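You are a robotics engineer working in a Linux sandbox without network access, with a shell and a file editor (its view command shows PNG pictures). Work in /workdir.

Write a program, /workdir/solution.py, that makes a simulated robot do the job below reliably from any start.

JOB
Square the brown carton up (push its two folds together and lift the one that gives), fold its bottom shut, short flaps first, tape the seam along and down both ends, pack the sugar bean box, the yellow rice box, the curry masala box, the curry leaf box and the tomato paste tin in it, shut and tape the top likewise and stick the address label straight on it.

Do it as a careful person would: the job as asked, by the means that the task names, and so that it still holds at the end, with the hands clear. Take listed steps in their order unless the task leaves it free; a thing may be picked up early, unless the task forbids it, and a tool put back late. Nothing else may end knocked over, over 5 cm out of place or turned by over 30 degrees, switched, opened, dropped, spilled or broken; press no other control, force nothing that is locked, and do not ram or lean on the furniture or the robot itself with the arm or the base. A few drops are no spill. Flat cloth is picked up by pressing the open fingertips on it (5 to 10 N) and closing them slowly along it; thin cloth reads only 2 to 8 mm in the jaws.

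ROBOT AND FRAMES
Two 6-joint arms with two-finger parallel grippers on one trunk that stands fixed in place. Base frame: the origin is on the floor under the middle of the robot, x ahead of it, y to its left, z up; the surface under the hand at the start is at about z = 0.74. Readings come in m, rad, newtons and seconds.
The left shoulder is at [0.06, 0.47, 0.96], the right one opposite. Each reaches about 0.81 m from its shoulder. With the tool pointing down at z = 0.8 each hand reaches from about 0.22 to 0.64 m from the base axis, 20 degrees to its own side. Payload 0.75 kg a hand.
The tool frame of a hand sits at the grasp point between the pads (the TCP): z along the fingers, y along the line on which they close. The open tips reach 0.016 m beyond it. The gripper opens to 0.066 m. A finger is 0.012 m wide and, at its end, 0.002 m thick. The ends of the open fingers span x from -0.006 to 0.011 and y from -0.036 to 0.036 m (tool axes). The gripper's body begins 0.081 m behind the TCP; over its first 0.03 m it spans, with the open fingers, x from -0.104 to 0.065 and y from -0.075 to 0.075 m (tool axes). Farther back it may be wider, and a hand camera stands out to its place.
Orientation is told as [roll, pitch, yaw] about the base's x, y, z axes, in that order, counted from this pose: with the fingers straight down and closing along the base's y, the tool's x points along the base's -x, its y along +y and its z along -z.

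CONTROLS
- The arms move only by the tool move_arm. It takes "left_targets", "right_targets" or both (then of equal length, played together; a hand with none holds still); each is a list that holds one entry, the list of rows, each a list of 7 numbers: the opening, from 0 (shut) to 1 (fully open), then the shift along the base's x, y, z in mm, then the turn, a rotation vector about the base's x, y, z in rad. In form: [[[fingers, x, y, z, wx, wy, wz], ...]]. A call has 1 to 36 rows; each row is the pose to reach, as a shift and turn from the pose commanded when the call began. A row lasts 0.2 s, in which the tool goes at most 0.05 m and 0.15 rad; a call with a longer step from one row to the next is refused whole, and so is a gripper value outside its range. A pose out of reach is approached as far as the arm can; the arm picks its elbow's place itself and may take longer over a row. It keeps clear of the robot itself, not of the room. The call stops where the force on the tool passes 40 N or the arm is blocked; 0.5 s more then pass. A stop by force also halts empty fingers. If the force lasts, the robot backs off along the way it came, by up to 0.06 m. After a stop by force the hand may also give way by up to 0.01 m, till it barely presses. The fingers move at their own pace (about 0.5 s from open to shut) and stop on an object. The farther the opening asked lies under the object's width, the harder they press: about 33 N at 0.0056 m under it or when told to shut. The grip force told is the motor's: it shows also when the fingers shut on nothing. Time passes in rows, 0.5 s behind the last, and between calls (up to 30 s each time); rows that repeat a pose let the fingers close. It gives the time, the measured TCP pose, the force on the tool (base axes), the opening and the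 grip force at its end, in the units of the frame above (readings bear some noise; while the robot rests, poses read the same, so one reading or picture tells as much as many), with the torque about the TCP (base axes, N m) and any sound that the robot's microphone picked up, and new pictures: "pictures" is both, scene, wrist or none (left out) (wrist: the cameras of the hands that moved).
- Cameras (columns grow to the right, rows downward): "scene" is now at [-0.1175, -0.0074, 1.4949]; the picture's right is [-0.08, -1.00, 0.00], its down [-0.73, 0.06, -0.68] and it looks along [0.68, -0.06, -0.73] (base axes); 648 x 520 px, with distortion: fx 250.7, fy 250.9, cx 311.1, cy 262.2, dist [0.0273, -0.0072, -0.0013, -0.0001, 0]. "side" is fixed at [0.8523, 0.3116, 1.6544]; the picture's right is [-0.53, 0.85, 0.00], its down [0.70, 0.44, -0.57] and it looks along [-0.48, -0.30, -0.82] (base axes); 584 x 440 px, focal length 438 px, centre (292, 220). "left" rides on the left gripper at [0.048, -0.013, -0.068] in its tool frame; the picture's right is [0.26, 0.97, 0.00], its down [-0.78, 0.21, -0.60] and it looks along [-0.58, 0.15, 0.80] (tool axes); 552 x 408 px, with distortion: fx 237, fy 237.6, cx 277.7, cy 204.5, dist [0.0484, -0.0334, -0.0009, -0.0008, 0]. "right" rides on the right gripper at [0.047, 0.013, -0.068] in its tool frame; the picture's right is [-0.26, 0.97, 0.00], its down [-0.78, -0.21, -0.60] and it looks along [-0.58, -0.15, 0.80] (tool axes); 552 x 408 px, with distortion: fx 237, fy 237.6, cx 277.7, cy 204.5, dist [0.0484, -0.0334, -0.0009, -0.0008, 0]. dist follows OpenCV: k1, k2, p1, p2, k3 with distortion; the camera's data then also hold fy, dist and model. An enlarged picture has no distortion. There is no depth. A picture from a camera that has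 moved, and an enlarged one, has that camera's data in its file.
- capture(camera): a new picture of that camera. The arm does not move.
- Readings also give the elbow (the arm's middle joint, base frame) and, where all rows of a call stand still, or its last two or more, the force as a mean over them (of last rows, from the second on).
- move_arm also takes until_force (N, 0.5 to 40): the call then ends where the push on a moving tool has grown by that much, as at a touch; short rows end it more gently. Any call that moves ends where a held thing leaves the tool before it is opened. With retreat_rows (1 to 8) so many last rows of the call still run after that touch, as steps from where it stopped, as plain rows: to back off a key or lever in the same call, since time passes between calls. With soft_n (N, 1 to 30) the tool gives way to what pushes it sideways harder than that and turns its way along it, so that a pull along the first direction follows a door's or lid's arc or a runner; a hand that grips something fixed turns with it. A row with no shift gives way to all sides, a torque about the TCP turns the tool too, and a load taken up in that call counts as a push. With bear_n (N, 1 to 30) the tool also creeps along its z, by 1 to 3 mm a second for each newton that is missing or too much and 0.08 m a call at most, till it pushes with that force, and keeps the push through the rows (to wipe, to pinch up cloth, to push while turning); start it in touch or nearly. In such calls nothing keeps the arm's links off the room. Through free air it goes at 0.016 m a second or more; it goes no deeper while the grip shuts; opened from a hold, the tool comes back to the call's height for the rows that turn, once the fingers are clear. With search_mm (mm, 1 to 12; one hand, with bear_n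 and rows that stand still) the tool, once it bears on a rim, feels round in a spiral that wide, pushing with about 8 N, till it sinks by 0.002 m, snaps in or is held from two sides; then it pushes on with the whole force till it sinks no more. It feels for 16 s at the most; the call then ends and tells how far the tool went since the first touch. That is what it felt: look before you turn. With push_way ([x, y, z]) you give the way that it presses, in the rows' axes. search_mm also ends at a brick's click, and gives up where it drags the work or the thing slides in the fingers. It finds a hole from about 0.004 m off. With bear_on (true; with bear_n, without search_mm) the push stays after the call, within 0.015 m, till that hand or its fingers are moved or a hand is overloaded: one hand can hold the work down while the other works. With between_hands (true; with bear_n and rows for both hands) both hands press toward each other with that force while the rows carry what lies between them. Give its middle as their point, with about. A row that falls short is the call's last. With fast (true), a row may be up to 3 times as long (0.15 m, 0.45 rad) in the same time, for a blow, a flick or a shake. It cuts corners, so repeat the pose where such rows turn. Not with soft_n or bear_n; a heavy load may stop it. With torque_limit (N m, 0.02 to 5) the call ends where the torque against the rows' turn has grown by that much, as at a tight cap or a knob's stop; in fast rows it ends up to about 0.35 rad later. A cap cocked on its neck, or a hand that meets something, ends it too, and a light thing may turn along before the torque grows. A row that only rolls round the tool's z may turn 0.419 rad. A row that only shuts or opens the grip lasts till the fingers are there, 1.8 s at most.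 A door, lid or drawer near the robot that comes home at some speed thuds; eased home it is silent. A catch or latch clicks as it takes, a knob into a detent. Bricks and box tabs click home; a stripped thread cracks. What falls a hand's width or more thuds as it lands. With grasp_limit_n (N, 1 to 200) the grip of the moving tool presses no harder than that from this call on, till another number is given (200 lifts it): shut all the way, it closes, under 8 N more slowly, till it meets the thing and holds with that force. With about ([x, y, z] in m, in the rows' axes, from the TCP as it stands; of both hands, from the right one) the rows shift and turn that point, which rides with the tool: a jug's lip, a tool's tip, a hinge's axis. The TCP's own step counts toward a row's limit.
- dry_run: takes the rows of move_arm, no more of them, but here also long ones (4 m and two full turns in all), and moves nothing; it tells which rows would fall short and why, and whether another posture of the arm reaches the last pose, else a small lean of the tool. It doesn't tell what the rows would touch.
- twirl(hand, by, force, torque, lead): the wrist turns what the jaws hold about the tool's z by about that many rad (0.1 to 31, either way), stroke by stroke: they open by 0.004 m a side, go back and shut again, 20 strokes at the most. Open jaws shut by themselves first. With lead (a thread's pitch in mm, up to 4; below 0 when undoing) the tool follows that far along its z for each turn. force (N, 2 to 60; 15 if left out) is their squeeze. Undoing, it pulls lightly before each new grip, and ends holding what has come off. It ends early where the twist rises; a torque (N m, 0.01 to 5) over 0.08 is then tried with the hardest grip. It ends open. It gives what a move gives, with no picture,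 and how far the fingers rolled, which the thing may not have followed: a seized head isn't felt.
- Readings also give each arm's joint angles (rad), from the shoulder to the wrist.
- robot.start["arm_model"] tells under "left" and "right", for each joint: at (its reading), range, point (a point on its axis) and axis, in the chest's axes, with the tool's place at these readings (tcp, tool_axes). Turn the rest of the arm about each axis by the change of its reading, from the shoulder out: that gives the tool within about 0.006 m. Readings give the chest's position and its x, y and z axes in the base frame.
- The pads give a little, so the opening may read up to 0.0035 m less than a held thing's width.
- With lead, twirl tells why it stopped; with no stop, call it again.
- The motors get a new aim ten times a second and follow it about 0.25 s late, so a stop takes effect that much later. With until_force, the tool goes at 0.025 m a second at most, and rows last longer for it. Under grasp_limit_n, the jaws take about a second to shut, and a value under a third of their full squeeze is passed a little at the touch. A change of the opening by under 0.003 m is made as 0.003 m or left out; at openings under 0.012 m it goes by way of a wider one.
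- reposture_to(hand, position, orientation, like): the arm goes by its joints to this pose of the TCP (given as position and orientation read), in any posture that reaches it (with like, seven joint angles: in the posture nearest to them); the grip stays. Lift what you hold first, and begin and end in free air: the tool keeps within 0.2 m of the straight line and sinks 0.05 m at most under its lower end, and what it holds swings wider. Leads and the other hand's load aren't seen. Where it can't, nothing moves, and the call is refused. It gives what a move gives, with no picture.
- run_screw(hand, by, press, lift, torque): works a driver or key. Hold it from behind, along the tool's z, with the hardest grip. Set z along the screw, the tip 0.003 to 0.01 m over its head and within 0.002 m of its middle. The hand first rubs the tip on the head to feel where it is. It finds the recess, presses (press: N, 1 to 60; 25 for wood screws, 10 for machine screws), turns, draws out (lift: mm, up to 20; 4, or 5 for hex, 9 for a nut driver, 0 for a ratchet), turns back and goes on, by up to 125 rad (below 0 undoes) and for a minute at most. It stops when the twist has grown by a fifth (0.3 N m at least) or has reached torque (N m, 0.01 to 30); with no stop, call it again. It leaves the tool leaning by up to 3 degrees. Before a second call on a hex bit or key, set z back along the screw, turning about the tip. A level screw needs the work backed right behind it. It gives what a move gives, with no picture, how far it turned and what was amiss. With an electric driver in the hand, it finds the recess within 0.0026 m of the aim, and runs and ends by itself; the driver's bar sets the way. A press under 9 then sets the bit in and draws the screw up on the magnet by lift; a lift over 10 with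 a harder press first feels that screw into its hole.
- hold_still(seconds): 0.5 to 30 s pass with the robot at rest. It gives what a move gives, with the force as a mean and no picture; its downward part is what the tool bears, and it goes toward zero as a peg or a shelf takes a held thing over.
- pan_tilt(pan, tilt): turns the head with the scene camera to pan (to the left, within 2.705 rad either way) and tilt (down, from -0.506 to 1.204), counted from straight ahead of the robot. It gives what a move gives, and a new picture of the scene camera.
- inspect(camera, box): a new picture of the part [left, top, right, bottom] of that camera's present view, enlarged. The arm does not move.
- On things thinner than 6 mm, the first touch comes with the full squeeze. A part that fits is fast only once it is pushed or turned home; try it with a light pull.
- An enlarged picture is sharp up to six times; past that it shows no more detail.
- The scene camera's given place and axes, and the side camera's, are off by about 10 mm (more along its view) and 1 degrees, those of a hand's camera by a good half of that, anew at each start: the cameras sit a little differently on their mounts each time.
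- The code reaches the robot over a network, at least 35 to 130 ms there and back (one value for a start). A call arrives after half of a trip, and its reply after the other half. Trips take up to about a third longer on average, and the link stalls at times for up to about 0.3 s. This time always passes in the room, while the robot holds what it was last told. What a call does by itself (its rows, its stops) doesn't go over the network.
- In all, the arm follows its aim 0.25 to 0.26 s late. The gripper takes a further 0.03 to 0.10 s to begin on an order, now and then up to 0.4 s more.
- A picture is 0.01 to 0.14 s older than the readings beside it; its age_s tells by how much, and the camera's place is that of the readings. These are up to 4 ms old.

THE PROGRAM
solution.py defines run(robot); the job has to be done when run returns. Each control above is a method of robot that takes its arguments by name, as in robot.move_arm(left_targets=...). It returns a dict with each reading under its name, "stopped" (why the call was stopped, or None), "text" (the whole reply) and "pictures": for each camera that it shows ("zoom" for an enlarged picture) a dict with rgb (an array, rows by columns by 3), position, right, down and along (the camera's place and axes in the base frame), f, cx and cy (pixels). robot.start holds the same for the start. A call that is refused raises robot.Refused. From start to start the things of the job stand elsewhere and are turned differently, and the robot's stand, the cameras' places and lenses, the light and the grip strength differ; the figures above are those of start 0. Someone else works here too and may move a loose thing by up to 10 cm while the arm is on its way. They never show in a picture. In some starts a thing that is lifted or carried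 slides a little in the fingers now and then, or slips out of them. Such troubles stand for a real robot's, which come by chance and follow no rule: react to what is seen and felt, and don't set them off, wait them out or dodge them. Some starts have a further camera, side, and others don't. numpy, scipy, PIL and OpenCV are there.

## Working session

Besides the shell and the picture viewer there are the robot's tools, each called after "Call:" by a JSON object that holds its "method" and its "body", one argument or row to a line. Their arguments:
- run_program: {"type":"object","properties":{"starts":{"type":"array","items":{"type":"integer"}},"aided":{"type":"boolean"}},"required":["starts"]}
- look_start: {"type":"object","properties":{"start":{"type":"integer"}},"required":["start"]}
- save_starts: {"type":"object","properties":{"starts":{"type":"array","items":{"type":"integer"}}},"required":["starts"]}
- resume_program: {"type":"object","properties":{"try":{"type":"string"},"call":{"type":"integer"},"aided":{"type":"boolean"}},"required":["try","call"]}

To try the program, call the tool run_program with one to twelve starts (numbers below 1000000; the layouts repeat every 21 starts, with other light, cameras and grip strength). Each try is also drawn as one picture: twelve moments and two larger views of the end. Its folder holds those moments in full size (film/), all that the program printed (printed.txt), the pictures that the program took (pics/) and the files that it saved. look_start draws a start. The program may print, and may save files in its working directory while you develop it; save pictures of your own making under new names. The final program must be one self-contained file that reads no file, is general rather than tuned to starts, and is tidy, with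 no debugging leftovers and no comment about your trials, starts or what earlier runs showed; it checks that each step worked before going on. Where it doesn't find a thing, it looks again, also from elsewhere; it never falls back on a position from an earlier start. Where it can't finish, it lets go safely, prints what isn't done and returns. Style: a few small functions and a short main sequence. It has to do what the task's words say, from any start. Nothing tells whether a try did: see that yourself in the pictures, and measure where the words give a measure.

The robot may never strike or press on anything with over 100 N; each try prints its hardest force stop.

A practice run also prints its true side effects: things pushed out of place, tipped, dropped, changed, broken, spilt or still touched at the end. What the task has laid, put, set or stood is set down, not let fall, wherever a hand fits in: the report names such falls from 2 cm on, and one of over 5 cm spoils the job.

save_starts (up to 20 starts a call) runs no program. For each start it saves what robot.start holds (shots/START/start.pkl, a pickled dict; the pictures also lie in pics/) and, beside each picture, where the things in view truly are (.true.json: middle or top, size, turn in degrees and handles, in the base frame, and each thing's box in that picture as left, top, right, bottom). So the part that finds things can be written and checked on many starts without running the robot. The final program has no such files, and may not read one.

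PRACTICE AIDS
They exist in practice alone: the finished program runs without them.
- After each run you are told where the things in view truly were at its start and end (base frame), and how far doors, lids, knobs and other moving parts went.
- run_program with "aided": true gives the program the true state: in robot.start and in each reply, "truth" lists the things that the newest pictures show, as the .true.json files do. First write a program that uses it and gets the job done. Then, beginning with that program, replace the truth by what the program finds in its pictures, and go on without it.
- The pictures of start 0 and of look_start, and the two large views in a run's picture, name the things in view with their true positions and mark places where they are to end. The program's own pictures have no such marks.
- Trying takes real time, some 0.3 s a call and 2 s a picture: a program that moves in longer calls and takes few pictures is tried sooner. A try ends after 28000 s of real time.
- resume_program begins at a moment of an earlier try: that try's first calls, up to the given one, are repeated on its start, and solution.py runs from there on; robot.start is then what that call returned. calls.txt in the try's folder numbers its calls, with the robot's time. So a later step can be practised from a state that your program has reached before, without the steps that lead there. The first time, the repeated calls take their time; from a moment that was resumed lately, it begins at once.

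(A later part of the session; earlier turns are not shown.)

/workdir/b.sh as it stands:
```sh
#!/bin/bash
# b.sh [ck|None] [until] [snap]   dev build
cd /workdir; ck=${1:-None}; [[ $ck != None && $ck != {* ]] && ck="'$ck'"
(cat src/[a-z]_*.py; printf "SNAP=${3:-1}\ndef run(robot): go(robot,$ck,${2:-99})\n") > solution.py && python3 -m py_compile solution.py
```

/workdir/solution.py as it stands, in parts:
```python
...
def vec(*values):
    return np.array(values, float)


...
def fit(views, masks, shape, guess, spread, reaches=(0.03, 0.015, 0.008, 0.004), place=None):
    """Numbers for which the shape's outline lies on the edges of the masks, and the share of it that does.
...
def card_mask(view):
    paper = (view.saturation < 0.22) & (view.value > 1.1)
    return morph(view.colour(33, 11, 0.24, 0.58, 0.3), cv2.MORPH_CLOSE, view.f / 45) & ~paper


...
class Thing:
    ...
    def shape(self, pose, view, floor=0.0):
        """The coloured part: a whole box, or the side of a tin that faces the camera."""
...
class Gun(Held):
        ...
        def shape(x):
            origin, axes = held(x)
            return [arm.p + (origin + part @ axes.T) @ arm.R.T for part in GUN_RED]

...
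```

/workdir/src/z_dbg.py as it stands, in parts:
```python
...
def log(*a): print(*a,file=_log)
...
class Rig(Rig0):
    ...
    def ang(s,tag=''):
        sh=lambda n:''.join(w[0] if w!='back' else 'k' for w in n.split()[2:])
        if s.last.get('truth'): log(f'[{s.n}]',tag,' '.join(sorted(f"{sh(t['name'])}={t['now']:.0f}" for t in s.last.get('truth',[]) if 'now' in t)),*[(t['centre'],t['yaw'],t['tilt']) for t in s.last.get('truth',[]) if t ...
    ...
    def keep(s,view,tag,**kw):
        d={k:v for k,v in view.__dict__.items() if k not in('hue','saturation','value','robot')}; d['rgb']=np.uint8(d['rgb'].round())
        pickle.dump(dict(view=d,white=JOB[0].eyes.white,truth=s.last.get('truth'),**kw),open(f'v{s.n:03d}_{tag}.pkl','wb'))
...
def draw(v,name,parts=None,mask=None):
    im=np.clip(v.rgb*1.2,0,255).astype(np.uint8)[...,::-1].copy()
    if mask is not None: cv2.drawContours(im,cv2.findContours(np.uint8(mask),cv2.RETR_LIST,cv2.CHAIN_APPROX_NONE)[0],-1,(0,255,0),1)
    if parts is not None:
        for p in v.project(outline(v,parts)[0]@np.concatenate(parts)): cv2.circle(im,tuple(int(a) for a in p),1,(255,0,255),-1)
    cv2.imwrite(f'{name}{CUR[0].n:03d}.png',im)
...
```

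```bash
cd /workdir && cat src/i_main.py src/z_dbg.py && ./b.sh None 99 0 && tail -3 solution.py
```

```text
# ---------------------------------------------------------------- the job

def get_ready(job):
    job.rig.park()
    calibrate(job.rig, job.eyes)
    job.gun = Gun(job.rig, job.eyes)
    job.bench = Bench(job.rig, job.eyes, job.gun)


STEPS = (('finding the carton', get_ready, 2),
         ('squaring the carton up', square_up, 1),
         ('standing it up', stand_up, 3),
         ('turning it to the working place', turn_endwise, 3),
         ('folding the short bottom flaps', fold_short, 3),
         ('shutting and taping the bottom', lambda job: tape_shut(job, upturned), 3),
         ('clearing the tape gun away', lambda job: job.gun.bring_home(), 3),
         ('tipping the carton on end', tip_on_end, 3),
         ('setting it upright', set_upright, 3),
         ('packing the goods', pack, 1),
         ('shutting the top', fold_top, 2),
         ('taping the top', lambda job: tape_shut(job, closing), 3),
         ('sticking the label on', stick_label, 1),
         ('putting the tape gun back', lambda job: job.gun.bring_home(), 3))


def run(robot):
    job = Job(robot)
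    for done, (_, step, tries) in enumerate(STEPS):
        try:
            job.rig.retry(lambda: step(job), tries=tries)
        except Failed as trouble:
            with contextlib.suppress(Failed, robot.Refused):
                job.rig.withdraw()
            print(f'Stopped: {trouble}. Not done:', ', '.join(name for name, _, _ in STEPS[done:]))
            return
    print('The carton is packed, taped and labelled.')


# ---- development helpers
import pickle, os, traceback, time
np.set_printoptions(precision=4, suppress=True, linewidth=200)
_log=open('log.txt','w',buffering=1); DBG={}; CUR=[None]
def log(*a): print(*a,file=_log)
Rig0=Rig
class Rig(Rig0):
    n=0; t=0
    def note(s,r):
        s.last=r; s.t=r.get('t',s.t); CUR[0]=s
        if r.get('stopped'): log(f'[{s.n}]  STOP',r['stopped'][:130])
        extra=[l for l in r['text'].split('\n') if not l.startswith(('left_','right_','t:','chest','head','left joints','right joints','stop')) and 'times; it' not in l and l and l!='taken' and not re.fullmatch(r'heard: rip(, rip)*',l)]
        if extra and s.n: log(f'[{s.n}]  text:',str(extra).replace('out of reach, approached as far as the arm can','')[:200])
        return Rig0.note(s,r)
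    def call(s,name,**kw):
        s.n+=1
        try: return Rig0.call(s,name,**kw)
        except s.robot.Refused as e: s.n-=1; log(f'[{s.n}] REFUSED',name,str(e)[:150]); raise
    def trouble(s,e): log(f'[{s.n}] TROUBLE',str(e)[:110],*[f'{t.name}:{t.lineno}' for t in traceback.extract_tb(e.__traceback__)[1:] if t.name not in('<lambda>','retry','move','play','go')]); s.show(); s.call('capture',camera='scene'); s.ang()
    def show(s,tag='',*hs):
        for h in hs or s.arms:
            log(f'[{s.n}] {tag} {h.name[0]} p{np.round(h.p,3)} dp{np.round((h.p-h.aim_p)*1000).astype(int)} dR{np.round(np.degrees(rotvec(h.R@h.aim_R.T)),1)} f{np.round(h.force).astype(int)} w{h.width} q{np.round(h.q,1)}')
    def snap(s,cam='scene'):
        if SNAP or cam is None: return s.call('capture',camera='scene')
    def ang(s,tag=''):
        sh=lambda n:''.join(w[0] if w!='back' else 'k' for w in n.split()[2:])
        if s.last.get('truth'): log(f'[{s.n}]',tag,' '.join(sorted(f"{sh(t['name'])}={t['now']:.0f}" for t in s.last.get('truth',[]) if 'now' in t)),*[(t['centre'],t['yaw'],t['tilt']) for t in s.last.get('truth',[]) if t['name']=='brown carton'])
    def truth(s,name): return next((t for t in s.last.get('truth') or [] if name in t['name']),None)
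    def thing(s,name):
        t=s.truth(name)
        if t: log(f'[{s.n}]',name,[t.get(k) for k in ('centre','yaw','tilt')])
    def keep(s,view,tag,**kw):
        d={k:v for k,v in view.__dict__.items() if k not in('hue','saturation','value','robot')}; d['rgb']=np.uint8(d['rgb'].round())
        pickle.dump(dict(view=d,white=JOB[0].eyes.white,truth=s.last.get('truth'),**kw),open(f'v{s.n:03d}_{tag}.pkl','wb'))
JOB=[None]; THINGS={t.name:t for t in (*GOODS,HANDLE,LABEL)}
def save(job,done):
    class P(pickle.Pickler):
        def persistent_id(s,o):
            if o is job.rig.robot: return ('robot',)
            if o is job.rig.last or isinstance(o,np.ndarray) and o.size>1e5: return ('none',)
            if isinstance(o,Thing): return ('thing',o.name)
            if isinstance(o,type) and globals().get(o.__name__) is o: return ('cls',o.__name__)
    with open(f'ck{job.rig.n}.pkl','wb') as f: P(f).dump((job,done))
    log('checkpoint',job.rig.n,STEPS[done][0],round(job.rig.t),f'cpu {time.process_time():.0f}')
def load(robot,ck):
    class U(pickle.Unpickler):
        def persistent_load(s,i): return robot if i[0]=='robot' else None if i[0]=='none' else THINGS[i[1]] if i[0]=='thing' else globals()[i[1]]
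    job,done=U(open('/workdir/runs/'+ck+'.pkl','rb')).load(); job.rig.note(robot.start)
    for a in job.rig.arms: a.shoulder=SHOULDER*[1,a.side,1]; a.adrift=getattr(a,'adrift',False)
    job.bench.doubted=None
    return job,done+(int(ck[:3])<=82 and done>=2)
def draw(v,name,parts=None,mask=None):
    im=np.clip(v.rgb*1.2,0,255).astype(np.uint8)[...,::-1].copy()
    if mask is not None: cv2.drawContours(im,cv2.findContours(np.uint8(mask),cv2.RETR_LIST,cv2.CHAIN_APPROX_NONE)[0],-1,(0,255,0),1)
    if parts is not None:
        for p in v.project(outline(v,parts)[0]@np.concatenate(parts)): cv2.circle(im,tuple(int(a) for a in p),1,(255,0,255),-1)
    cv2.imwrite(f'{name}{CUR[0].n:03d}.png',im)
def unfold(v,box,W=.0005):
    a=np.arange(-.09,.09,W); ims=[]
    for kind,r in (('top',np.arange(-.122,.122,W)),('near',np.arange(0,-.1,-W))):
        A,B=np.meshgrid(a,r)
        P=box.top-A[...,None]*box.w+(B[...,None]*box.m+.0025*Z if kind=='top' else (B[...,None]+.0025)*Z+.122*box.m)
        im=np.clip(sample(v.rgb,v.project(P))*1.5,0,255).astype(np.uint8)[...,::-1].copy()
        for k in range(0,len(r),int(round(.01/W))): im[k,:8]=255
        im[0]=(0,255,0); ims.append(im)
    return np.vstack(ims)
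def dbg_fit(view,shape,x,score,start):
    draw(view,'fit',shape(x)); CUR[0].keep(view,'box',x=x,shape=shape.__name__); log('see',shape.__name__,x[:2].round(4),np.degrees(x[2:]).round(1),round(score,2),start if any(start) else '')
def dbg_gun(g,view,parts,held,x,support):
    draw(view,'gun',parts); a=g.arm; g.rig.keep(view,'gun',p=a.p,R=a.R,origin=g.origin,axes=g.axes); log('gun',(x[:3]*1000).round(1),np.degrees(x[3:]).round(1),round(support,2))
def dbg_roll(gun,box,pt):
    B=np.array([box.m,box.w,Z]); r=gun.arm; rig=gun.rig; rips='r'*' '.join(re.findall('heard.*',rig.last['text'])).count('rip'); more=[np.degrees(B@rotvec(r.R@r.aim_R.T)).round(1)]
    if SNAP>1:
        rig.snap(); t=rig.truth('gun'); A=r.R@gun.axes
        if t: more+=[t['tilt'],round(float(np.degrees(np.arccos(A[2,2]))),1),(B@(vec(*t['centre'])-r.p-r.R@gun.origin)*1000).round(),t['yaw']]
    log(' ',rig.n,tuple(round(float(a),3) for a in pt),(B@(r.p+r.R@(gun.origin+gun.axes@ROLLER)-box.at(pt[0]-.122,0,pt[1]+.0025))*1000).round(),(B@r.force).round(),rips,*more)
def dbg_tape(job,shape):
    box=Box(job.carton,RIMS[shape]); v=job.eyes.scene(box.top,.2); job.rig.keep(v,'tape',x=job.carton,rim=RIMS[shape]); cv2.imwrite(f'tape{job.rig.n:03d}.png',unfold(v,box))
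def dbg_wall(v,box,end):
    A,B=np.meshgrid(np.arange(-.09,.09,.001),np.arange(.02,-.11,-.001)); P=box.top-end*A[...,None]*box.w+np.minimum(B,0)[...,None]*Z+end*(.122-np.maximum(B,0))[...,None]*box.m
    im=sample(v.rgb,v.project(P)); im=np.clip(im*130/np.median(im[30:100]),0,255).astype(np.uint8)[...,::-1].copy(); im[20::10,:6]=255; im[20,::3]=(0,255,0); cv2.imwrite(f'wall{CUR[0].n:03d}{"nf"[end<0]}.png',im)
def dbg_held(rig,arm,thing,held=None):
    if held is not None: DBG['held']=held.mean(0)
    if SNAP and rig.robot.start.get('truth'):
        v=JOB[0].eyes.hand(arm); rig.keep(v,'held',name=thing.name,p=arm.p,R=arm.R,held=DBG['held']); t=rig.truth(thing.name)
        if t: log('   in hand',(((vec(*t['centre'])-arm.p)@arm.R-DBG['held'])*1000).round(),t['yaw'],t['tilt'],arm.width)
def dbg_packed(job):
    rig=job.rig; rig.call('capture',camera='scene'); box=Box(job.carton,FLOOR)
    log(*[(t['name'][:12],((vec(*t['centre'])-box.top)@np.c_[box.m,box.w,Z]).round(3),t['yaw'],t['tilt']) for t in rig.last.get('truth') or [] if t['name'] in [g.name for g in GOODS]])
def dbg_label(job,box,pose):
    log('label at',None if pose is None else (((vec(*pose[:2],0)-box.top)@np.c_[box.m,box.w]).round(4),round(np.degrees(wrap(pose[2]-box.pose[2],np.pi)),1)),round(getattr(LABEL,'dbg',0),2)); job.rig.thing('label'); dbg_tape(job,closing)
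def go(robot,ck=None,until=99):
    if isinstance(ck,dict): ck=min(ck,key=lambda k:abs(ck[k]-robot.start['t']))
    job,done=load(robot,ck) if ck else (Job(robot),-1); JOB[0]=job
    for k,(name,step,tries) in enumerate(STEPS):
        if done<k<=until:
            try: job.rig.retry(lambda:step(job),tries=tries)
            except Failed as e:
                log('FAILED',name,e); print('FAILED',name,e); return job
            save(job,k)
    log('DONE'); return job
def dbg_still(job,shape):
    box=Box(job.carton,RIMS[shape]); v=job.eyes.scene(box.top,.3); g=np.r_[job.carton[:3],1.57,1.57]
    x,s=fit([v],[card_mask(v)],shape,g,vec(.02,.02,.1,.01,.01)); job.rig.keep(v,'still',x=g,shape=shape.__name__); draw(v,'still',shape(x)); log('still',((x-g)[:3]*[1000,1000,57.3]).round(1),round(s,2)); job.rig.ang()
    x,s=fit([v],[card_mask(v)],shape,g,vec(.02,.02,.1,.01,.01)); job.rig.keep(v,'still',x=g,shape=shape.__name__); draw(v,'still',shape(x)); log('still',((x-g)[:3]*[1000,1000,57.3]).round(1),round(s,2)); job.rig.ang()
SNAP=0
def run(robot): go(robot,None,99)
```

```bash
cd /workdir && sed -i '$d' src/z_dbg.py && tail -3 src/z_dbg.py | cut -c1-100 && grep -n dbg_still src/*.py | cut -c1-120 && ./b.sh None 99 0 && echo ok
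```

```text
    log('DONE'); return job
def dbg_still(job,shape):
    box=Box(job.carton,RIMS[shape]); v=job.eyes.scene(box.top,.3); g=np.r_[job.carton[:3],1.57,1.57]
src/e_tape.py:283:    dbg_still(job, shape)  #D
src/z_dbg.py:104:def dbg_still(job,shape):
ok
```

```bash
cd /workdir && cat >> src/z_dbg.py <<'EOF'
    x,s=fit([v],[card_mask(v)],shape,g,vec(.02,.02,.1,.01,.01)); job.rig.keep(v,'still',x=g,shape=shape.__name__); draw(v,'still',shape(x)); log('still',((x-g)[:3]*[1000,1000,57.3]).round(1),round(s,2)); job.rig.ang()
EOF
./b.sh None 99 0 && tail -5 solution.py | cut -c1-120; cat src/d_erect.py
```

```text
def dbg_still(job,shape):
    box=Box(job.carton,RIMS[shape]); v=job.eyes.scene(box.top,.3); g=np.r_[job.carton[:3],1.57,1.57]
    x,s=fit([v],[card_mask(v)],shape,g,vec(.02,.02,.1,.01,.01)); job.rig.keep(v,'still',x=g,shape=shape.__name__); draw(
SNAP=0
def run(robot): go(robot,None,99)


# ---------------------------------------------------------------- squaring up

WORKING_YAW = np.radians(160)
WORKING_POSE = vec(*SPOT[:2], WORKING_YAW)


def nail(arm, at, u, lean=16):
    """The pose that sets the edge of the shut fingertips against a fold of the lying carton."""
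    n = np.cross(Z, u)
    return by_tip(at, facing(rot(n, arm.side * lean) @ -Z, n, arm.side * u), 0.011)


def nail_of(p, R):
    return p + R @ vec(0.011, 0, TIP)


def at_fold(arm, pose, out, up, lean=16, ahead=-0.02):
    """The nail pose so far beyond one fold of the flat carton, and above the table."""
    return nail(arm, on_table([vec(arm.side * (0.205 + out), ahead, up)], pose)[0], heading(pose[2]), lean)


def on_sheet(arm, pose, up=0.013):
    """The pose that presses on the flat carton; only upright fingers touch it with their rubber."""
    return at_fold(arm, pose, -0.05, up, 3, -0.036)


def beside_fold(arm, pose):
    return at_fold(arm, pose, 0.01, 0.001)


def plan_squaring(rig, bench, pose):
    """Where to slide the flat carton so that both hands have room at its folds, and which goods are then in the way."""
    hands = [at_fold(arm, vec(0, 0, 0), *place) for arm, *place in (
        (rig.right, 0.012, 0), (rig.left, 0.012, 0), (rig.left, -0.017, 0.012, 25), (rig.left, -0.045, 0.027, 33))]
    hands = np.concatenate([p - TABLE * Z + hand_points(0) @ R.T for p, R in hands])
    hands, sheet = hands[hands[:, 2] < 0.09], lattice((-0.205, 0.205), (-0.137, 0.137), (0.005, 0.005), step=0.025)
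    limit = max(on_table([sheet], pose)[0][:, 0].max(), 0.53)
    fixed = np.array([*on_table(FEEDER, bench.label), *on_table(GUN, bench.gun.pose)])
    in_working_place = {thing for thing, at in bench.goods.items() if clearance(filling(thing, at), WORKING_PLACE) < 0}

    def judge(goal):
        way = [on_table([sheet], pose + t * (goal - pose))[0] for t in (0.3, 0.6, 1) if (goal != pose).any()]
        points = np.concatenate(on_table([hands], goal) + way)
        goods = {thing for thing, at in bench.goods.items() if clearance(points, solid(thing.size, at)[None]) < 0.004}
        ahead, touches = 0.205 * np.cos(goal[2]), [(beside_fold, goal)] + [(on_sheet, pose), (on_sheet, goal)] * bool(way)
        margin = min(arm.margin(joints_for(arm.side, *touch(arm, at))) for arm in rig.arms for touch, at in touches)
        cost = (sum(1 + thing.round for thing in goods - in_working_place) + 4 * moved(pose, goal, 0.2) + 0.2 * bool(way)
                - 300 * min(clearance(points, fixed), 0.01) + 100 * max(points[:, 0].max() - limit, 0) * bool(way)
                + 100 * max(0.35 - goal[0] - ahead, 0) + 50 * max(0.31 - goal[0] + ahead, 0) + 20 * (margin < 0.15))
        return cost, goal, goods | in_working_place

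    shifts = itertools.product(np.arange(-2, 5) * 0.02, np.arange(-2, 7) * 0.02, np.radians(range(-15, 16, 5)))
    return min((judge(pose + shift) for shift in shifts), key=lambda plan: plan[0])[1:]


def touch_down(job, pose, touch):
    """Set both hands down on or beside the flat carton; slanting towards the shoulder keeps the joints' friction low."""
    rig = job.rig
    ends = {arm: touch(arm, pose) for arm in rig.arms}
    ways = {arm: [(p + rise * Z + 0.008 * arm.outward(p), R) for rise in (0.07, 0.011)] for arm, (p, R) in ends.items()}
    for arm in rig.arms:
        rig.reach(arm, ways[arm] + [ends[arm]], 0, height=0.95)
    if not still_flat(job.eyes, pose):
        raise Failed('the carton has been moved')
    rig.move({arm: way[1:] for arm, way in ways.items()}, speed=0.06)
    rig.move({arm: [end] for arm, end in ends.items()}, speed=0.02)
    rig.show('down')  #D
    if any(arm.lag(-Z) > 0.0065 for arm in rig.arms):
        raise Failed('the fingers did not get down to the carton')


def slide_flat(job, pose, goal):
    """Press lightly on the flat carton and slide it along the table."""
    rig = job.rig
    touch_down(job, pose, on_sheet)
    rig.move({arm: [on_sheet(arm, at, 0.008 + arm.lag(-Z)) for at in (pose, goal)] for arm in rig.arms}, speed=0.04)
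    rig.show('slid')  #D
    rig.move({arm: [(arm.p + 0.05 * Z,)] for arm in rig.arms}, speed=0.06)
    rig.park()


def make_room(job):
    """Move the goods that are in the way, and bring the flat carton to where it can be squared."""
    rig, bench = job.rig, job.bench
    bench.look()
    pose = locate_flat(job.eyes)[0]
    goal, goods = plan_squaring(rig, bench, pose)
    log('room', pose, goal - pose, [thing.name for thing in goods])  #D
    needed = [solid((0.41, 0.27, 0.1), pose), solid((0.52, 0.28, 0.1), goal), *WORKING_PLACE]
    for thing in filter(goods.__contains__, GOODS):
        rig.retry(lambda: bench.set_aside(thing, flat(pose), needed), tries=4)
    if moved(pose, goal, 0.2) > 0.005:
        slide_flat(job, pose, goal)
    job.carton = locate_flat(job.eyes, goal)[0]
    log('slid', job.carton - goal); rig.ang()  #D
    if moved(job.carton, goal, 0.2) > 0.025:
        raise Failed('the flat carton did not get to its place')


def push_folds(rig, u, push, height):
    """Press the folds together, each just where its two layers meet: the left hand stands and the right one pushes.

    The hands move one way only, since their joints' friction spoils small steps to and fro."""
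    left, right = rig.arms
    stop, level = left.p - 0.002 * u, right.p[2] + height
    rig.move({right: [(right.p + (height + 0.011) * Z + 0.002 * u,), (right.p + (height + 0.004) * Z,)]}, speed=0.03)
    for _ in range(16):
        log(round(left.lag(u), 4), round(right.lag(-u), 4), np.round([(left.p - stop) @ u, left.p[2] - stop[2], right.p[2] - level], 4), left.force, right.force)  #D
        missing, above = push - right.lag(-u), max(right.p[2] - level, 0) * (right.lag(-u) < 0.004)
        if missing < 0.001:
            return
        step = 0.0005 if above > 0.0015 else min(missing + 0.001, 0.006)
        rig.move({left: [(left.aim_p + max((stop - left.p) @ u, 0) * u,)], right: [(right.aim_p - step * u - above * Z,)]}, speed=0.03)
        if left.p[2] > stop[2] + 0.004 or right.p[2] > level + 0.006:
            break
    ease_off(rig, u)
    raise Failed('the fingers slid over the folds')


def ease_off(rig, u):
    rig.move({arm: [(arm.p + 0.006 * arm.side * u + 0.002 * Z,)] for arm in rig.arms}, speed=0.05)


def raise_fold(rig, u):
    """Lift the right fold and bend the walls past square, so that they spring back to it."""
    left, right = rig.arms
    stop, fold = nail_of(left.aim_p, left.aim_R), nail_of(right.p, right.R)
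    back, push, span = left.lag(u), right.lag(-u), norm(left.p - right.p)

    def slope(degrees):
        return u * np.cos(np.radians(degrees)) + Z * np.sin(np.radians(degrees))

    def pushing(d):
        slide = np.interp(d, (25, 85), (0, 0.05)) * u
        ease = np.interp(d, (15, 40), (0, 1)) * ((0.003 - back) * u + 0.001 * Z) + np.interp(d, (25, 85), (0, 0.032)) * slope(d)
        press = np.interp(d, (15, 40, 70, 85, 135), (push, 0.005, 0.006, 0.009, 0.008))
        corner = WIDTH * (slope(d) - slope(2)) - press * slope(np.interp(d, (0, 60, 85, 135), (0, 30, 75, 120)))
        return {left: nail(left, stop + slide + ease, u, np.interp(d, (15, 85), (16, 33))), right: nail(right, fold + slide + corner, u)}

    def bend(arms, angles, speed=0.06):
        rig.move({arm: [pushing(d)[arm] for d in angles] for arm in arms}, speed=speed, spin=0.4)

    bend(rig.arms, (6, 10, 15, 22, 28), speed=0.02)
    rig.show(f'28: {span - norm(left.p - right.p):.4f}'); rig.snap(); rig.ang()  #D
    if not 0.004 < span - norm(left.p - right.p) < 0.02:
        bend(rig.arms, (20, 12, 4))
        ease_off(rig, u)
        raise Failed('the carton did not open')
    bend(rig.arms, np.linspace(35, 87, 8))
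    rig.show('87'); rig.snap(); rig.ang()  #D
    rig.shift(left, 0.08 * Z - 0.09 * u)
    rig.park(left)
    bend([right], np.linspace(94, 135, 6))
    rig.show('135', right); rig.snap(); rig.ang()  #D
    rig.call('hold_still', seconds=12)
    bend([right], np.linspace(128, 100, 4))
    rig.shift(right, 0.06 * Z + 0.03 * u, speed=0.08)
    rig.park(right)


def square_up(job):
    pushes = iter(((0.018, 0.0083), (0.02, 0.0095), (0.02, 0.007), (0.021, 0.0083), (0.022, 0.0105)))

    def attempt():
        make_room(job)
        touch_down(job, job.carton, beside_fold)
        push_folds(job.rig, heading(job.carton[2]), *next(pushes))
        raise_fold(job.rig, heading(job.carton[2]))

    job.rig.retry(attempt, tries=5)
    job.see(tube, near=job.carton - 0.04 * heading(job.carton[2]))


def let_go(rig, *arms):
    """Open the fingers and draw them up off what they held."""
    rig.move({arm: [(None, None, 0.5)] for arm in arms}, hold=2)
    rig.move({arm: [(arm.aim_p + 0.06 * Z, tool(-Z, arm.aim_R[:, 1]))] for arm in arms}, speed=0.08)
    rig.park(*arms)


def plan_standing(rig, pose):
    """Both hands' ways from the short bottom flaps of the lying carton till it stands, and its pose then."""
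    centre, yaw = vec(*pose[:2], TABLE), pose[2]
    u, n = heading(yaw), heading(yaw + np.pi / 2)
    swing_room = max(STAND[-1, 0] + 0.19 + 0.12 * abs(u[0]) - centre[0], 0) * X

    def carried(arm, share, clear):
        Q = rot(Z, (-90 - np.degrees(yaw)) * share) @ rot(u, -90 * share)
        up = clear + 0.136 * np.sin(share * np.pi / 2) + 0.0885 * np.cos(share * np.pi / 2)
        held = arm.side * u * (LENGTH + CARD) / 2 - 0.114 * n + min(0.035, pitch / 700) * Z
        return centre + (stand - centre) * share + swing_room * (1 - share) * (clear > 0) + up * Z + Q @ held, Q @ R

    steps = [(0, 0)] + [(share, 0.055 - 0.04 * share) for share in np.linspace(0, 1, 7)] + [(1, 0)]
    for x, pitch in itertools.product(np.arange(0.37, 0.26, -0.015), (33, 26, 20, 14)):
        stand, R = vec(x, -0.025, TABLE), facing(rot(u, -pitch) @ n, u)
        ways = {arm: [(carried(arm, 0, 0)[0] - 0.05 * R[:, 2], R)] + [carried(arm, *step) for step in steps] for arm in rig.arms}
        if all(arm.posture(way)[1] > 0.1 and all(clearance(p + HAND @ R.T, STAND[None]) > 0.006 for p, _ in way[:2])
               for arm, way in ways.items()):
            log('pitch', pitch, round(x, 3))  #D
            return ways, vec(*stand[:2], np.pi / 2)
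    raise Failed('the lying carton is out of reach')


def carry_by_flaps(rig, ways):
    """Pinch a flap with each hand at the second pose of its way, follow the ways and let go; a stop is left to the next look."""
    for arm, way in ways.items():
        rig.reach(arm, way, 0.6)
    rig.pinch({arm: way[1:2] for arm, way in ways.items()}, CARD)
    with contextlib.suppress(Failed):
        rig.move({arm: way[2:] for arm, way in ways.items()}, speed=0.1, spin=0.5)
    rig.show('carried'); rig.snap(); rig.ang()  #D
    let_go(rig, *ways)


def stand_up(job):
    """Pinch the short bottom flaps of the lying carton and stand it on its top flaps."""
    job.see(tube)
    ways, standing = plan_standing(job.rig, job.carton)
    carry_by_flaps(job.rig, ways)
    job.see(upturned, (0, 0), near=standing)


def turn_endwise(job):
    """Lift the upturned carton by its short flaps, clear of the table's edge, and turn it to the working place."""
    def way(arm, lean, side):
        def holding(share, clear):
            box = Box(job.carton[:3] + share * (WORKING_POSE - job.carton[:3]), RIMS[upturned])
            return box.at(-arm.side * (LENGTH + CARD) / 2, 0, 0.064 + clear), facing(lean * box.w - Z, box.m, side * box.w)

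        p, R = holding(0, 0)
        return [(p - 0.05 * R[:, 2], R), (p, R)] + [holding(share, 0.014) for share in np.linspace(0, 1, 8)] + [holding(1, 0)]

    def best_way(arm):
        return max((way(arm, arm.side * lean, side) for lean in (0.3, 0.15, 0.45, 0, 0.6) for side in (arm.side, -arm.side)),
                   key=lambda poses: min(arm.posture(poses)[1], 0.2))

    job.see(upturned, (0, 0))
    carry_by_flaps(job.rig, {arm: best_way(arm) for arm in job.rig.arms})
    job.see(upturned, (0, 0), near=WORKING_POSE)
    if moved(job.carton[:3], WORKING_POSE, 0.12) > 0.025:
        raise Failed('the carton did not get to the working place')


# ---------------------------------------------------------------- folding

RIMS = {upturned: 0.186, closing: 0.1025}


class Flap:
    """A flap of the standing carton: a point of its hinge, the outward way, and the tool's axes for each of its angles."""

    def __init__(self, hinge, out, axes, rest=0):
        self.hinge, self.out, self.axes, self.rest = hinge, out, axes, rest

    def pose(self, degrees, off=0.005):
        c, s, r = *heading(np.radians(degrees))[:2], np.interp(degrees, (55, 100), (0.07, 0.045))
        return by_tip(self.hinge + r * (c * Z - s * self.out) + off * (c * self.out + s * Z), self.axes(degrees), 0)

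    def arc(self, first, last, count):
        return [self.pose(degrees) for degrees in np.linspace(first, last, count)]


def fold(rig, flaps, angle):
    """Fold flaps in, each with the shut fingers of one hand, and hold them."""
    ways = {arm: [flap.pose(flap.rest, 0.03)] + flap.arc(flap.rest, angle, 12) for arm, flap in flaps.items()}
    for arm, way in ways.items():
        rig.reach(arm, way, 0, height=flaps[arm].hinge[2] + 0.13)
    rig.move(ways, speed=0.08)
    rig.snap(); rig.ang('held'); rig.show('', *flaps)  #D
    if any(norm(arm.aim_p - arm.p) > 0.028 for arm in flaps):
        release(rig, flaps, angle)
        raise Failed('a flap did not give way')


def release(rig, flaps, angle):
    rig.move({arm: flap.arc(angle, 30, 6) + [(flap.pose(0)[0] + 0.04 * Z,)] for arm, flap in flaps.items()}, speed=0.1)


def crease(rig, flaps):
    """Fold long flaps right down, making up for the arms' give, and hold them long enough to keep the bend."""
    fold(rig, flaps, 94)
    rig.move({arm: [(arm.aim_p - np.clip(arm.lag(-Z) - 0.006, 0, 0.012) * Z,)] for arm in flaps}, speed=0.04)
    rig.snap(); rig.ang('crease'); rig.show('', *flaps)  #D
    rig.call('hold_still', seconds=8)
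    release(rig, flaps, 94)


def far_flap(box, across=0.0):
    def axes(angle):
        lean = np.interp(angle, (0, 45, 90), (0.2, 0.33, 0.25)) * box.m - np.interp(angle, (0, 15, 45), (0.35, 0.3, 0)) * box.w
        return facing(-Z - lean, box.w, -box.m)

    return Flap(box.at(-LENGTH / 2, across, -0.004), -box.m, axes)


def long_flap(box, arm, along=0.0, rest=0):
    out = -arm.side * box.w
    return Flap(box.at(along) + WIDTH / 2 * out, out, lambda _: facing(-Z - 0.8 * out, box.m, out), rest)


def fold_short(job):
    """Bend both short bottom flaps far in, so that they spring back to level."""
    rig = job.rig
    see_at_work(job, upturned, (0, 0), (70, 0))
    box = Box(job.carton, RIMS[upturned])
    near = Flap(box.at(LENGTH / 2, 0, -0.004), box.m,
                lambda angle: facing(-Z - np.interp(angle, (60, 130), (0.5, 0.1)) * box.m, box.w, box.m))
    flaps = {rig.left: near, rig.right: far_flap(box)}
    fold(rig, flaps, 162)
    rig.call('hold_still', seconds=8)
    release(rig, flaps, 162)
    rig.park()
    job.see(upturned, (95, 0), (45, 0))
    box = Box(job.carton, RIMS[upturned])
    view = job.eyes.scene(box.top, 0.2)
    log('level', [round(float(box.lightness(view, along)), 2) for along in (0.085, -0.085)])  #D
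    if min(box.lightness(view, along) for along in (0.085, -0.085)) < 1.2:
        raise Failed('the short flaps sprang back')


def hold_shut(rig, box):
    """Press both long flaps down near the near end, with one open finger of the left hand on each."""
    p, R = by_tip(box.at(0.08), facing(-Z - 0.3 * box.m, box.w, box.m), 0)
    rig.reach(rig.left, [(p + 0.08 * Z, R), (p, R)], 1.0, height=p[2] + 0.09)
    rig.go(rig.left, p - 0.014 * Z, speed=0.05)
    rig.show('hold', rig.left)  #D
    if not 0.008 < rig.left.lag(-Z) < 0.024:
        raise Failed('the long flaps did not come to lie flat')


def fold_long(job, shape):
    """Crease both long flaps down over the short ones, and hold them shut."""
    rig = job.rig
    see_at_work(job, shape, (95, 0), (95, 55), (90, 85))
    for _ in range(2):
        crease(rig, {arm: long_flap(Box(job.carton, RIMS[shape]), arm) for arm in rig.arms})
        rig.park()
        if job.see(shape, (95, 55), (95, 15), (90, 85))[1] > 35:
            break
    hold_shut(rig, Box(job.carton, RIMS[shape]))


def fold_top(job):
    """Shut the packed carton. The goods leave only the far flap room to be bent far in, so one hand always holds."""
    rig, (left, right) = job.rig, job.rig.arms
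    splay = job.see(opened, (-35, -35))[::-1]
    box = Box(job.carton, RIMS[closing])
    far = far_flap(box, 0.015)
    near = Flap(box.at(LENGTH / 2, 0.028, -0.004), box.m,
                lambda angle: facing(-Z - np.interp(angle, (40, 90), (0.5, 0.2)) * box.m - 0.18 * box.w, box.m, -box.w))
    flaps = {arm: long_flap(box, arm, -0.02, rest) for arm, rest in zip(rig.arms, splay)}
    fold(rig, {left: near, right: far}, 95)
    rig.shift(left, -0.024 * Z, speed=0.04)
    rig.move({right: far.arc(105, 162, 6)}, speed=0.08)
    rig.snap(); rig.ang('far'); rig.show()  #D
    rig.call('hold_still', seconds=8)
    release(rig, {right: far}, 162)
    fold(rig, {right: flaps[right]}, 93)
    rig.shift(right, -0.014 * Z, speed=0.04)
    rig.snap(); rig.ang('right'); rig.show()  #D
    rig.shift(left, 0.12 * Z, speed=0.1)
    crease(rig, {left: flaps[left]})
    hold_shut(rig, box)
    rig.snap(); rig.ang('shut')  #D
    rig.shift(right, 0.08 * Z - 0.06 * box.w, speed=0.1)
    rig.park(right)
```

Call:
{"method": "run_program", "body": {
  "starts": [88,91,100,101,89,90,92,93,94,95,96,97],
  "aided": true
}}

```text
start 88: the program ran to its end; ended at 1246 s after 743 calls; force stops 0; side effects: none; picture: runs/092_start88/film.png
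truly, at the start (base frame, m): brown carton middle [0.34, -0.025, 0.742], turned -70.0 degrees; sugar bean box middle [0.268, 0.277, 0.761], turned 145.0 degrees; brown carton inside top [0.298, -0.04, 0.828], turned -70.0 degrees; yellow rice box middle [0.376, 0.425, 0.761], turned -30.0 degrees; curry masala box middle [0.588, 0.07, 0.755], turned 70.0 degrees; curry leaf box middle [0.427, 0.285, 0.754], turned -133.0 degrees; tomato paste tin middle [0.271, -0.335, 0.759], turned -90.0 degrees; address label middle [0.56, 0.312, 0.815], turned -76.0 degrees; brown carton left bottom flap middle [0.243, -0.022, 0.749], turned to 0.0 degrees (shut 90.0, open 0.0); brown carton left wall middle [0.328, 0.008, 0.749], turned to 2.0 degrees (shut 90.0, open 0.0); brown carton front bottom flap middle [0.251, -0.056, 0.742], turned to 0.0 degrees (shut 90.0, open 0.0); brown carton left top flap middle [0.412, 0.039, 0.749], turned to 0.0 degrees (shut 90.0, open 0.0); label feeder middle [0.586, 0.318, 0.777], turned -76.0 degrees; brown carton front top flap middle [0.428, 0.007, 0.742], turned to 0.0 degrees (shut 90.0, open 0.0); brown carton back bottom flap middle [0.308, -0.216, 0.752], turned to 0.0 degrees (shut 90.0, open 0.0); brown carton back wall middle [0.397, -0.185, 0.752], turned to 178.0 degrees (shut 90.0, open 0.0)
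truly, at the end (base frame, m): brown carton middle [0.348, -0.111, 0.792], turned 159.0 degrees; sugar bean box middle [0.31, -0.005, 0.768], turned 70.0 degrees; brown carton inside top [0.379, -0.03, 0.748], turned 159.0 degrees; yellow rice box middle [0.38, -0.038, 0.764], turned -109.0 degrees; curry masala box middle [0.301, -0.01, 0.804], turned 71.0 degrees; curry leaf box middle [0.376, -0.006, 0.799], turned -110.0 degrees; tomato paste tin middle [0.354, -0.072, 0.804], turned -19.0 degrees; address label middle [0.386, 0.013, 0.845], turned -110.0 degrees; red tape gun middle [0.379, -0.416, 0.769], turned 9.0 degrees; label feeder middle [0.586, 0.318, 0.777], turned -76.0 degrees; brown carton front top flap middle [0.364, -0.07, 0.843], turned to 90.0 degrees (shut 90.0, open 0.0); brown carton left top flap middle [0.449, -0.058, 0.838], turned to 91.6 degrees (shut 90.0, open 0.0)
truly, parts that move: brown carton left bottom flap turns from 90 (shut) to 0 (open) degrees: 0 at the start, -2.2 to 152.1 on the way, 89.7 at the end; brown carton left wall turns from 90 (shut) to 0 (open) degrees: 2 at the start, 2 to 93.9 on the way, 87.9 at the end; brown carton front bottom flap turns from 90 (shut) to 0 (open) degrees: 0 at the start, -1 to 90.1 on the way, 90 at the end; brown carton left top flap turns from 90 (shut) to 0 (open) degrees: 0 at the start, 0 to 150.5 on the way, 91.6 at the end; brown carton front top flap turns from 90 (shut) to 0 (open) degrees: 0 at the start, -63 to 90.3 on the way, 90 at the end; brown carton back bottom flap turns from 90 (shut) to 0 (open) degrees: 0 at the start, -1.5 to 90.3 on the way, 90 at the end; brown carton back wall turns from 90 (shut) to 0 (open) degrees: 178 at the start, 45 to 178 on the way, 92.1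 at the end; brown carton right bottom flap turns from 90 (shut) to 0 (open) degrees: -0 at the start, -2.4 to 148.9 on the way, 89.7 at the end

start 91: the program ran to its end; ended at 1032 s after 588 calls; force stops 1, the hardest at 40 N; side effects: none; picture: runs/092_start91/film.png
truly, at the start (base frame, m): brown carton middle [0.361, 0.025, 0.742], turned -100.0 degrees; sugar bean box middle [0.283, 0.276, 0.761], turned 15.0 degrees; brown carton inside top [0.317, 0.033, 0.828], turned -100.0 degrees; yellow rice box middle [0.401, 0.445, 0.761], turned -36.0 degrees; curry masala box middle [0.582, 0.083, 0.755], turned 99.0 degrees; curry leaf box middle [0.467, 0.272, 0.754], turned -73.0 degrees; tomato paste tin middle [0.269, -0.307, 0.759], turned -114.0 degrees; address label middle [0.589, 0.342, 0.815], turned -94.0 degrees; brown carton back wall middle [0.331, -0.142, 0.752], turned to 178.0 degrees (shut 90.0, open 0.0); brown carton left wall middle [0.368, 0.06, 0.749], turned to 2.0 degrees (shut 90.0, open 0.0); brown carton front top flap middle [0.454, 0.008, 0.742], turned to 0.0 degrees (shut 90.0, open 0.0); brown carton front bottom flap middle [0.269, 0.042, 0.742], turned to 0.0 degrees (shut 90.0, open 0.0); brown carton back top flap middle [0.423, -0.159, 0.752], turned to 0.0 degrees (shut 90.0, open 0.0); brown carton left top flap middle [0.456, 0.044, 0.749], turned to 0.0 degrees (shut 90.0, open 0.0); brown carton back bottom flap middle [0.239, -0.125, 0.752], turned to 0.0 degrees (shut 90.0, open 0.0); brown carton left bottom flap middle [0.279, 0.076, 0.749], turned to 0.0 degrees (shut 90.0, open 0.0)
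truly, at the end (base frame, m): brown carton middle [0.357, -0.108, 0.792], turned 160.0 degrees; sugar bean box middle [0.314, 0.002, 0.768], turned 74.0 degrees; brown carton inside top [0.387, -0.026, 0.748], turned 160.0 degrees; yellow rice box middle [0.387, -0.03, 0.764], turned -109.0 degrees; curry masala box middle [0.314, -0.007, 0.804], turned 69.0 degrees; curry leaf box middle [0.39, -0.003, 0.799], turned -110.0 degrees; tomato paste tin middle [0.361, -0.068, 0.804], turned -44.0 degrees; address label middle [0.395, 0.017, 0.845], turned -110.0 degrees; red tape gun middle [0.496, -0.34, 0.769], turned 10.0 degrees; label feeder middle [0.615, 0.34, 0.777], turned -94.0 degrees; brown carton front top flap middle [0.372, -0.067, 0.843], turned to 90.1 degrees (shut 90.0, open 0.0); brown carton left top flap middle [0.458, -0.054, 0.839], turned to 90.0 degrees (shut 90.0, open 0.0)
truly, parts that move: brown carton back wall turns from 90 (shut) to 0 (open) degrees: 178 at the start, 45 to 178 on the way, 92.1 at the end; brown carton left wall turns from 90 (shut) to 0 (open) degrees: 2 at the start, 2 to 135 on the way, 87.9 at the end; brown carton front top flap turns from 90 (shut) to 0 (open) degrees: 0 at the start, -64 to 90.3 on the way, 90.1 at the end; brown carton front bottom flap turns from 90 (shut) to 0 (open) degrees: 0 at the start, -0.1 to 90.2 on the way, 90 at the end; brown carton back top flap turns from 90 (shut) to 0 (open) degrees: 0 at the start, -61 to 90.3 on the way, 90.3 at the end; brown carton left top flap turns from 90 (shut) to 0 (open) degrees: 0 at the start, 0 to 147.2 on the way, 90 at the end; brown carton back bottom flap turns from 90 (shut) to 0 (open) degrees: 0 at the start, -0.6 to 90.3 on the way, 90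 at the end; brown carton left bottom flap turns from 90 (shut) to 0 (open) degrees: 0 at the start, -2.4 to 148.7 on the way, 89.7 at the end

start 100: the program ran to its end; ended at 1109 s after 657 calls; force stops 0; side effects: none; picture: runs/092_start100/film.png
truly, at the start (base frame, m): brown carton middle [0.426, 0.072, 0.742], turned -91.0 degrees; sugar bean box middle [0.374, 0.28, 0.761], turned -72.0 degrees; brown carton inside top [0.381, 0.072, 0.828], turned -91.0 degrees; yellow rice box middle [0.278, 0.45, 0.761], turned 132.0 degrees; curry masala box middle [0.662, 0.176, 0.755], turned 43.0 degrees; curry leaf box middle [0.512, 0.318, 0.754], turned 59.0 degrees; tomato paste tin middle [0.231, -0.126, 0.759], turned 149.0 degrees; address label middle [0.618, 0.316, 0.815], turned -78.0 degrees; brown carton front bottom flap middle [0.332, 0.073, 0.742], turned to 0.0 degrees (shut 90.0, open 0.0); brown carton left bottom flap middle [0.336, 0.108, 0.749], turned to 0.0 degrees (shut 90.0, open 0.0); brown carton back bottom flap middle [0.33, -0.097, 0.752], turned to 0.0 degrees (shut 90.0, open 0.0); brown carton right bottom flap middle [0.333, -0.132, 0.745], turned to -0.0 degrees (shut 90.0, open 0.0); brown carton left wall middle [0.426, 0.107, 0.749], turned to 2.0 degrees (shut 90.0, open 0.0); brown carton back wall middle [0.424, -0.098, 0.752], turned to 178.0 degrees (shut 90.0, open 0.0); brown carton right wall middle [0.423, -0.134, 0.745], turned to 2.0 degrees (shut 90.0, open 0.0); label feeder middle [0.643, 0.322, 0.777], turned -78.0 degrees
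truly, at the end (base frame, m): brown carton middle [0.353, -0.116, 0.792], turned 158.0 degrees; sugar bean box middle [0.318, -0.009, 0.768], turned -108.0 degrees; brown carton inside top [0.385, -0.036, 0.748], turned 158.0 degrees; yellow rice box middle [0.386, -0.041, 0.764], turned 70.0 degrees; curry masala box middle [0.307, -0.016, 0.804], turned -107.0 degrees; curry leaf box middle [0.389, -0.007, 0.799], turned 67.0 degrees; tomato paste tin middle [0.361, -0.075, 0.804], turned -126.0 degrees; address label middle [0.391, 0.006, 0.845], turned -111.0 degrees; red tape gun middle [0.391, -0.34, 0.769], turned 6.0 degrees; brown carton front top flap middle [0.369, -0.076, 0.843], turned to 90.0 degrees (shut 90.0, open 0.0); label feeder middle [0.643, 0.322, 0.777], turned -78.0 degrees; brown carton left top flap middle [0.455, -0.065, 0.839], turned to 90.0 degrees (shut 90.0, open 0.0)
truly, parts that move: brown carton front bottom flap turns from 90 (shut) to 0 (open) degrees: 0 at the start, -1.4 to 90.3 on the way, 90 at the end; brown carton left bottom flap turns from 90 (shut) to 0 (open) degrees: 0 at the start, -2 to 151.1 on the way, 89.7 at the end; brown carton back bottom flap turns from 90 (shut) to 0 (open) degrees: 0 at the start, -1.5 to 90.3 on the way, 90 at the end; brown carton right bottom flap turns from 90 (shut) to 0 (open) degrees: -0 at the start, -3.1 to 152.8 on the way, 89.7 at the end; brown carton left wall turns from 90 (shut) to 0 (open) degrees: 2 at the start, 2 to 94.2 on the way, 87.9 at the end; brown carton back wall turns from 90 (shut) to 0 (open) degrees: 178 at the start, 45 to 178 on the way, 92.1 at the end; brown carton right wall turns from 90 (shut) to 0 (open) degrees: 2 at the start, 2 to 135 on the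 way, 87.9 at the end; brown carton front top flap turns from 90 (shut) to 0 (open) degrees: 0 at the start, -63.9 to 90.3 on the way, 90 at the end

start 101: the program ran to its end; ended at 1075 s after 588 calls; force stops 0; side effects: none; picture: runs/092_start101/film.png
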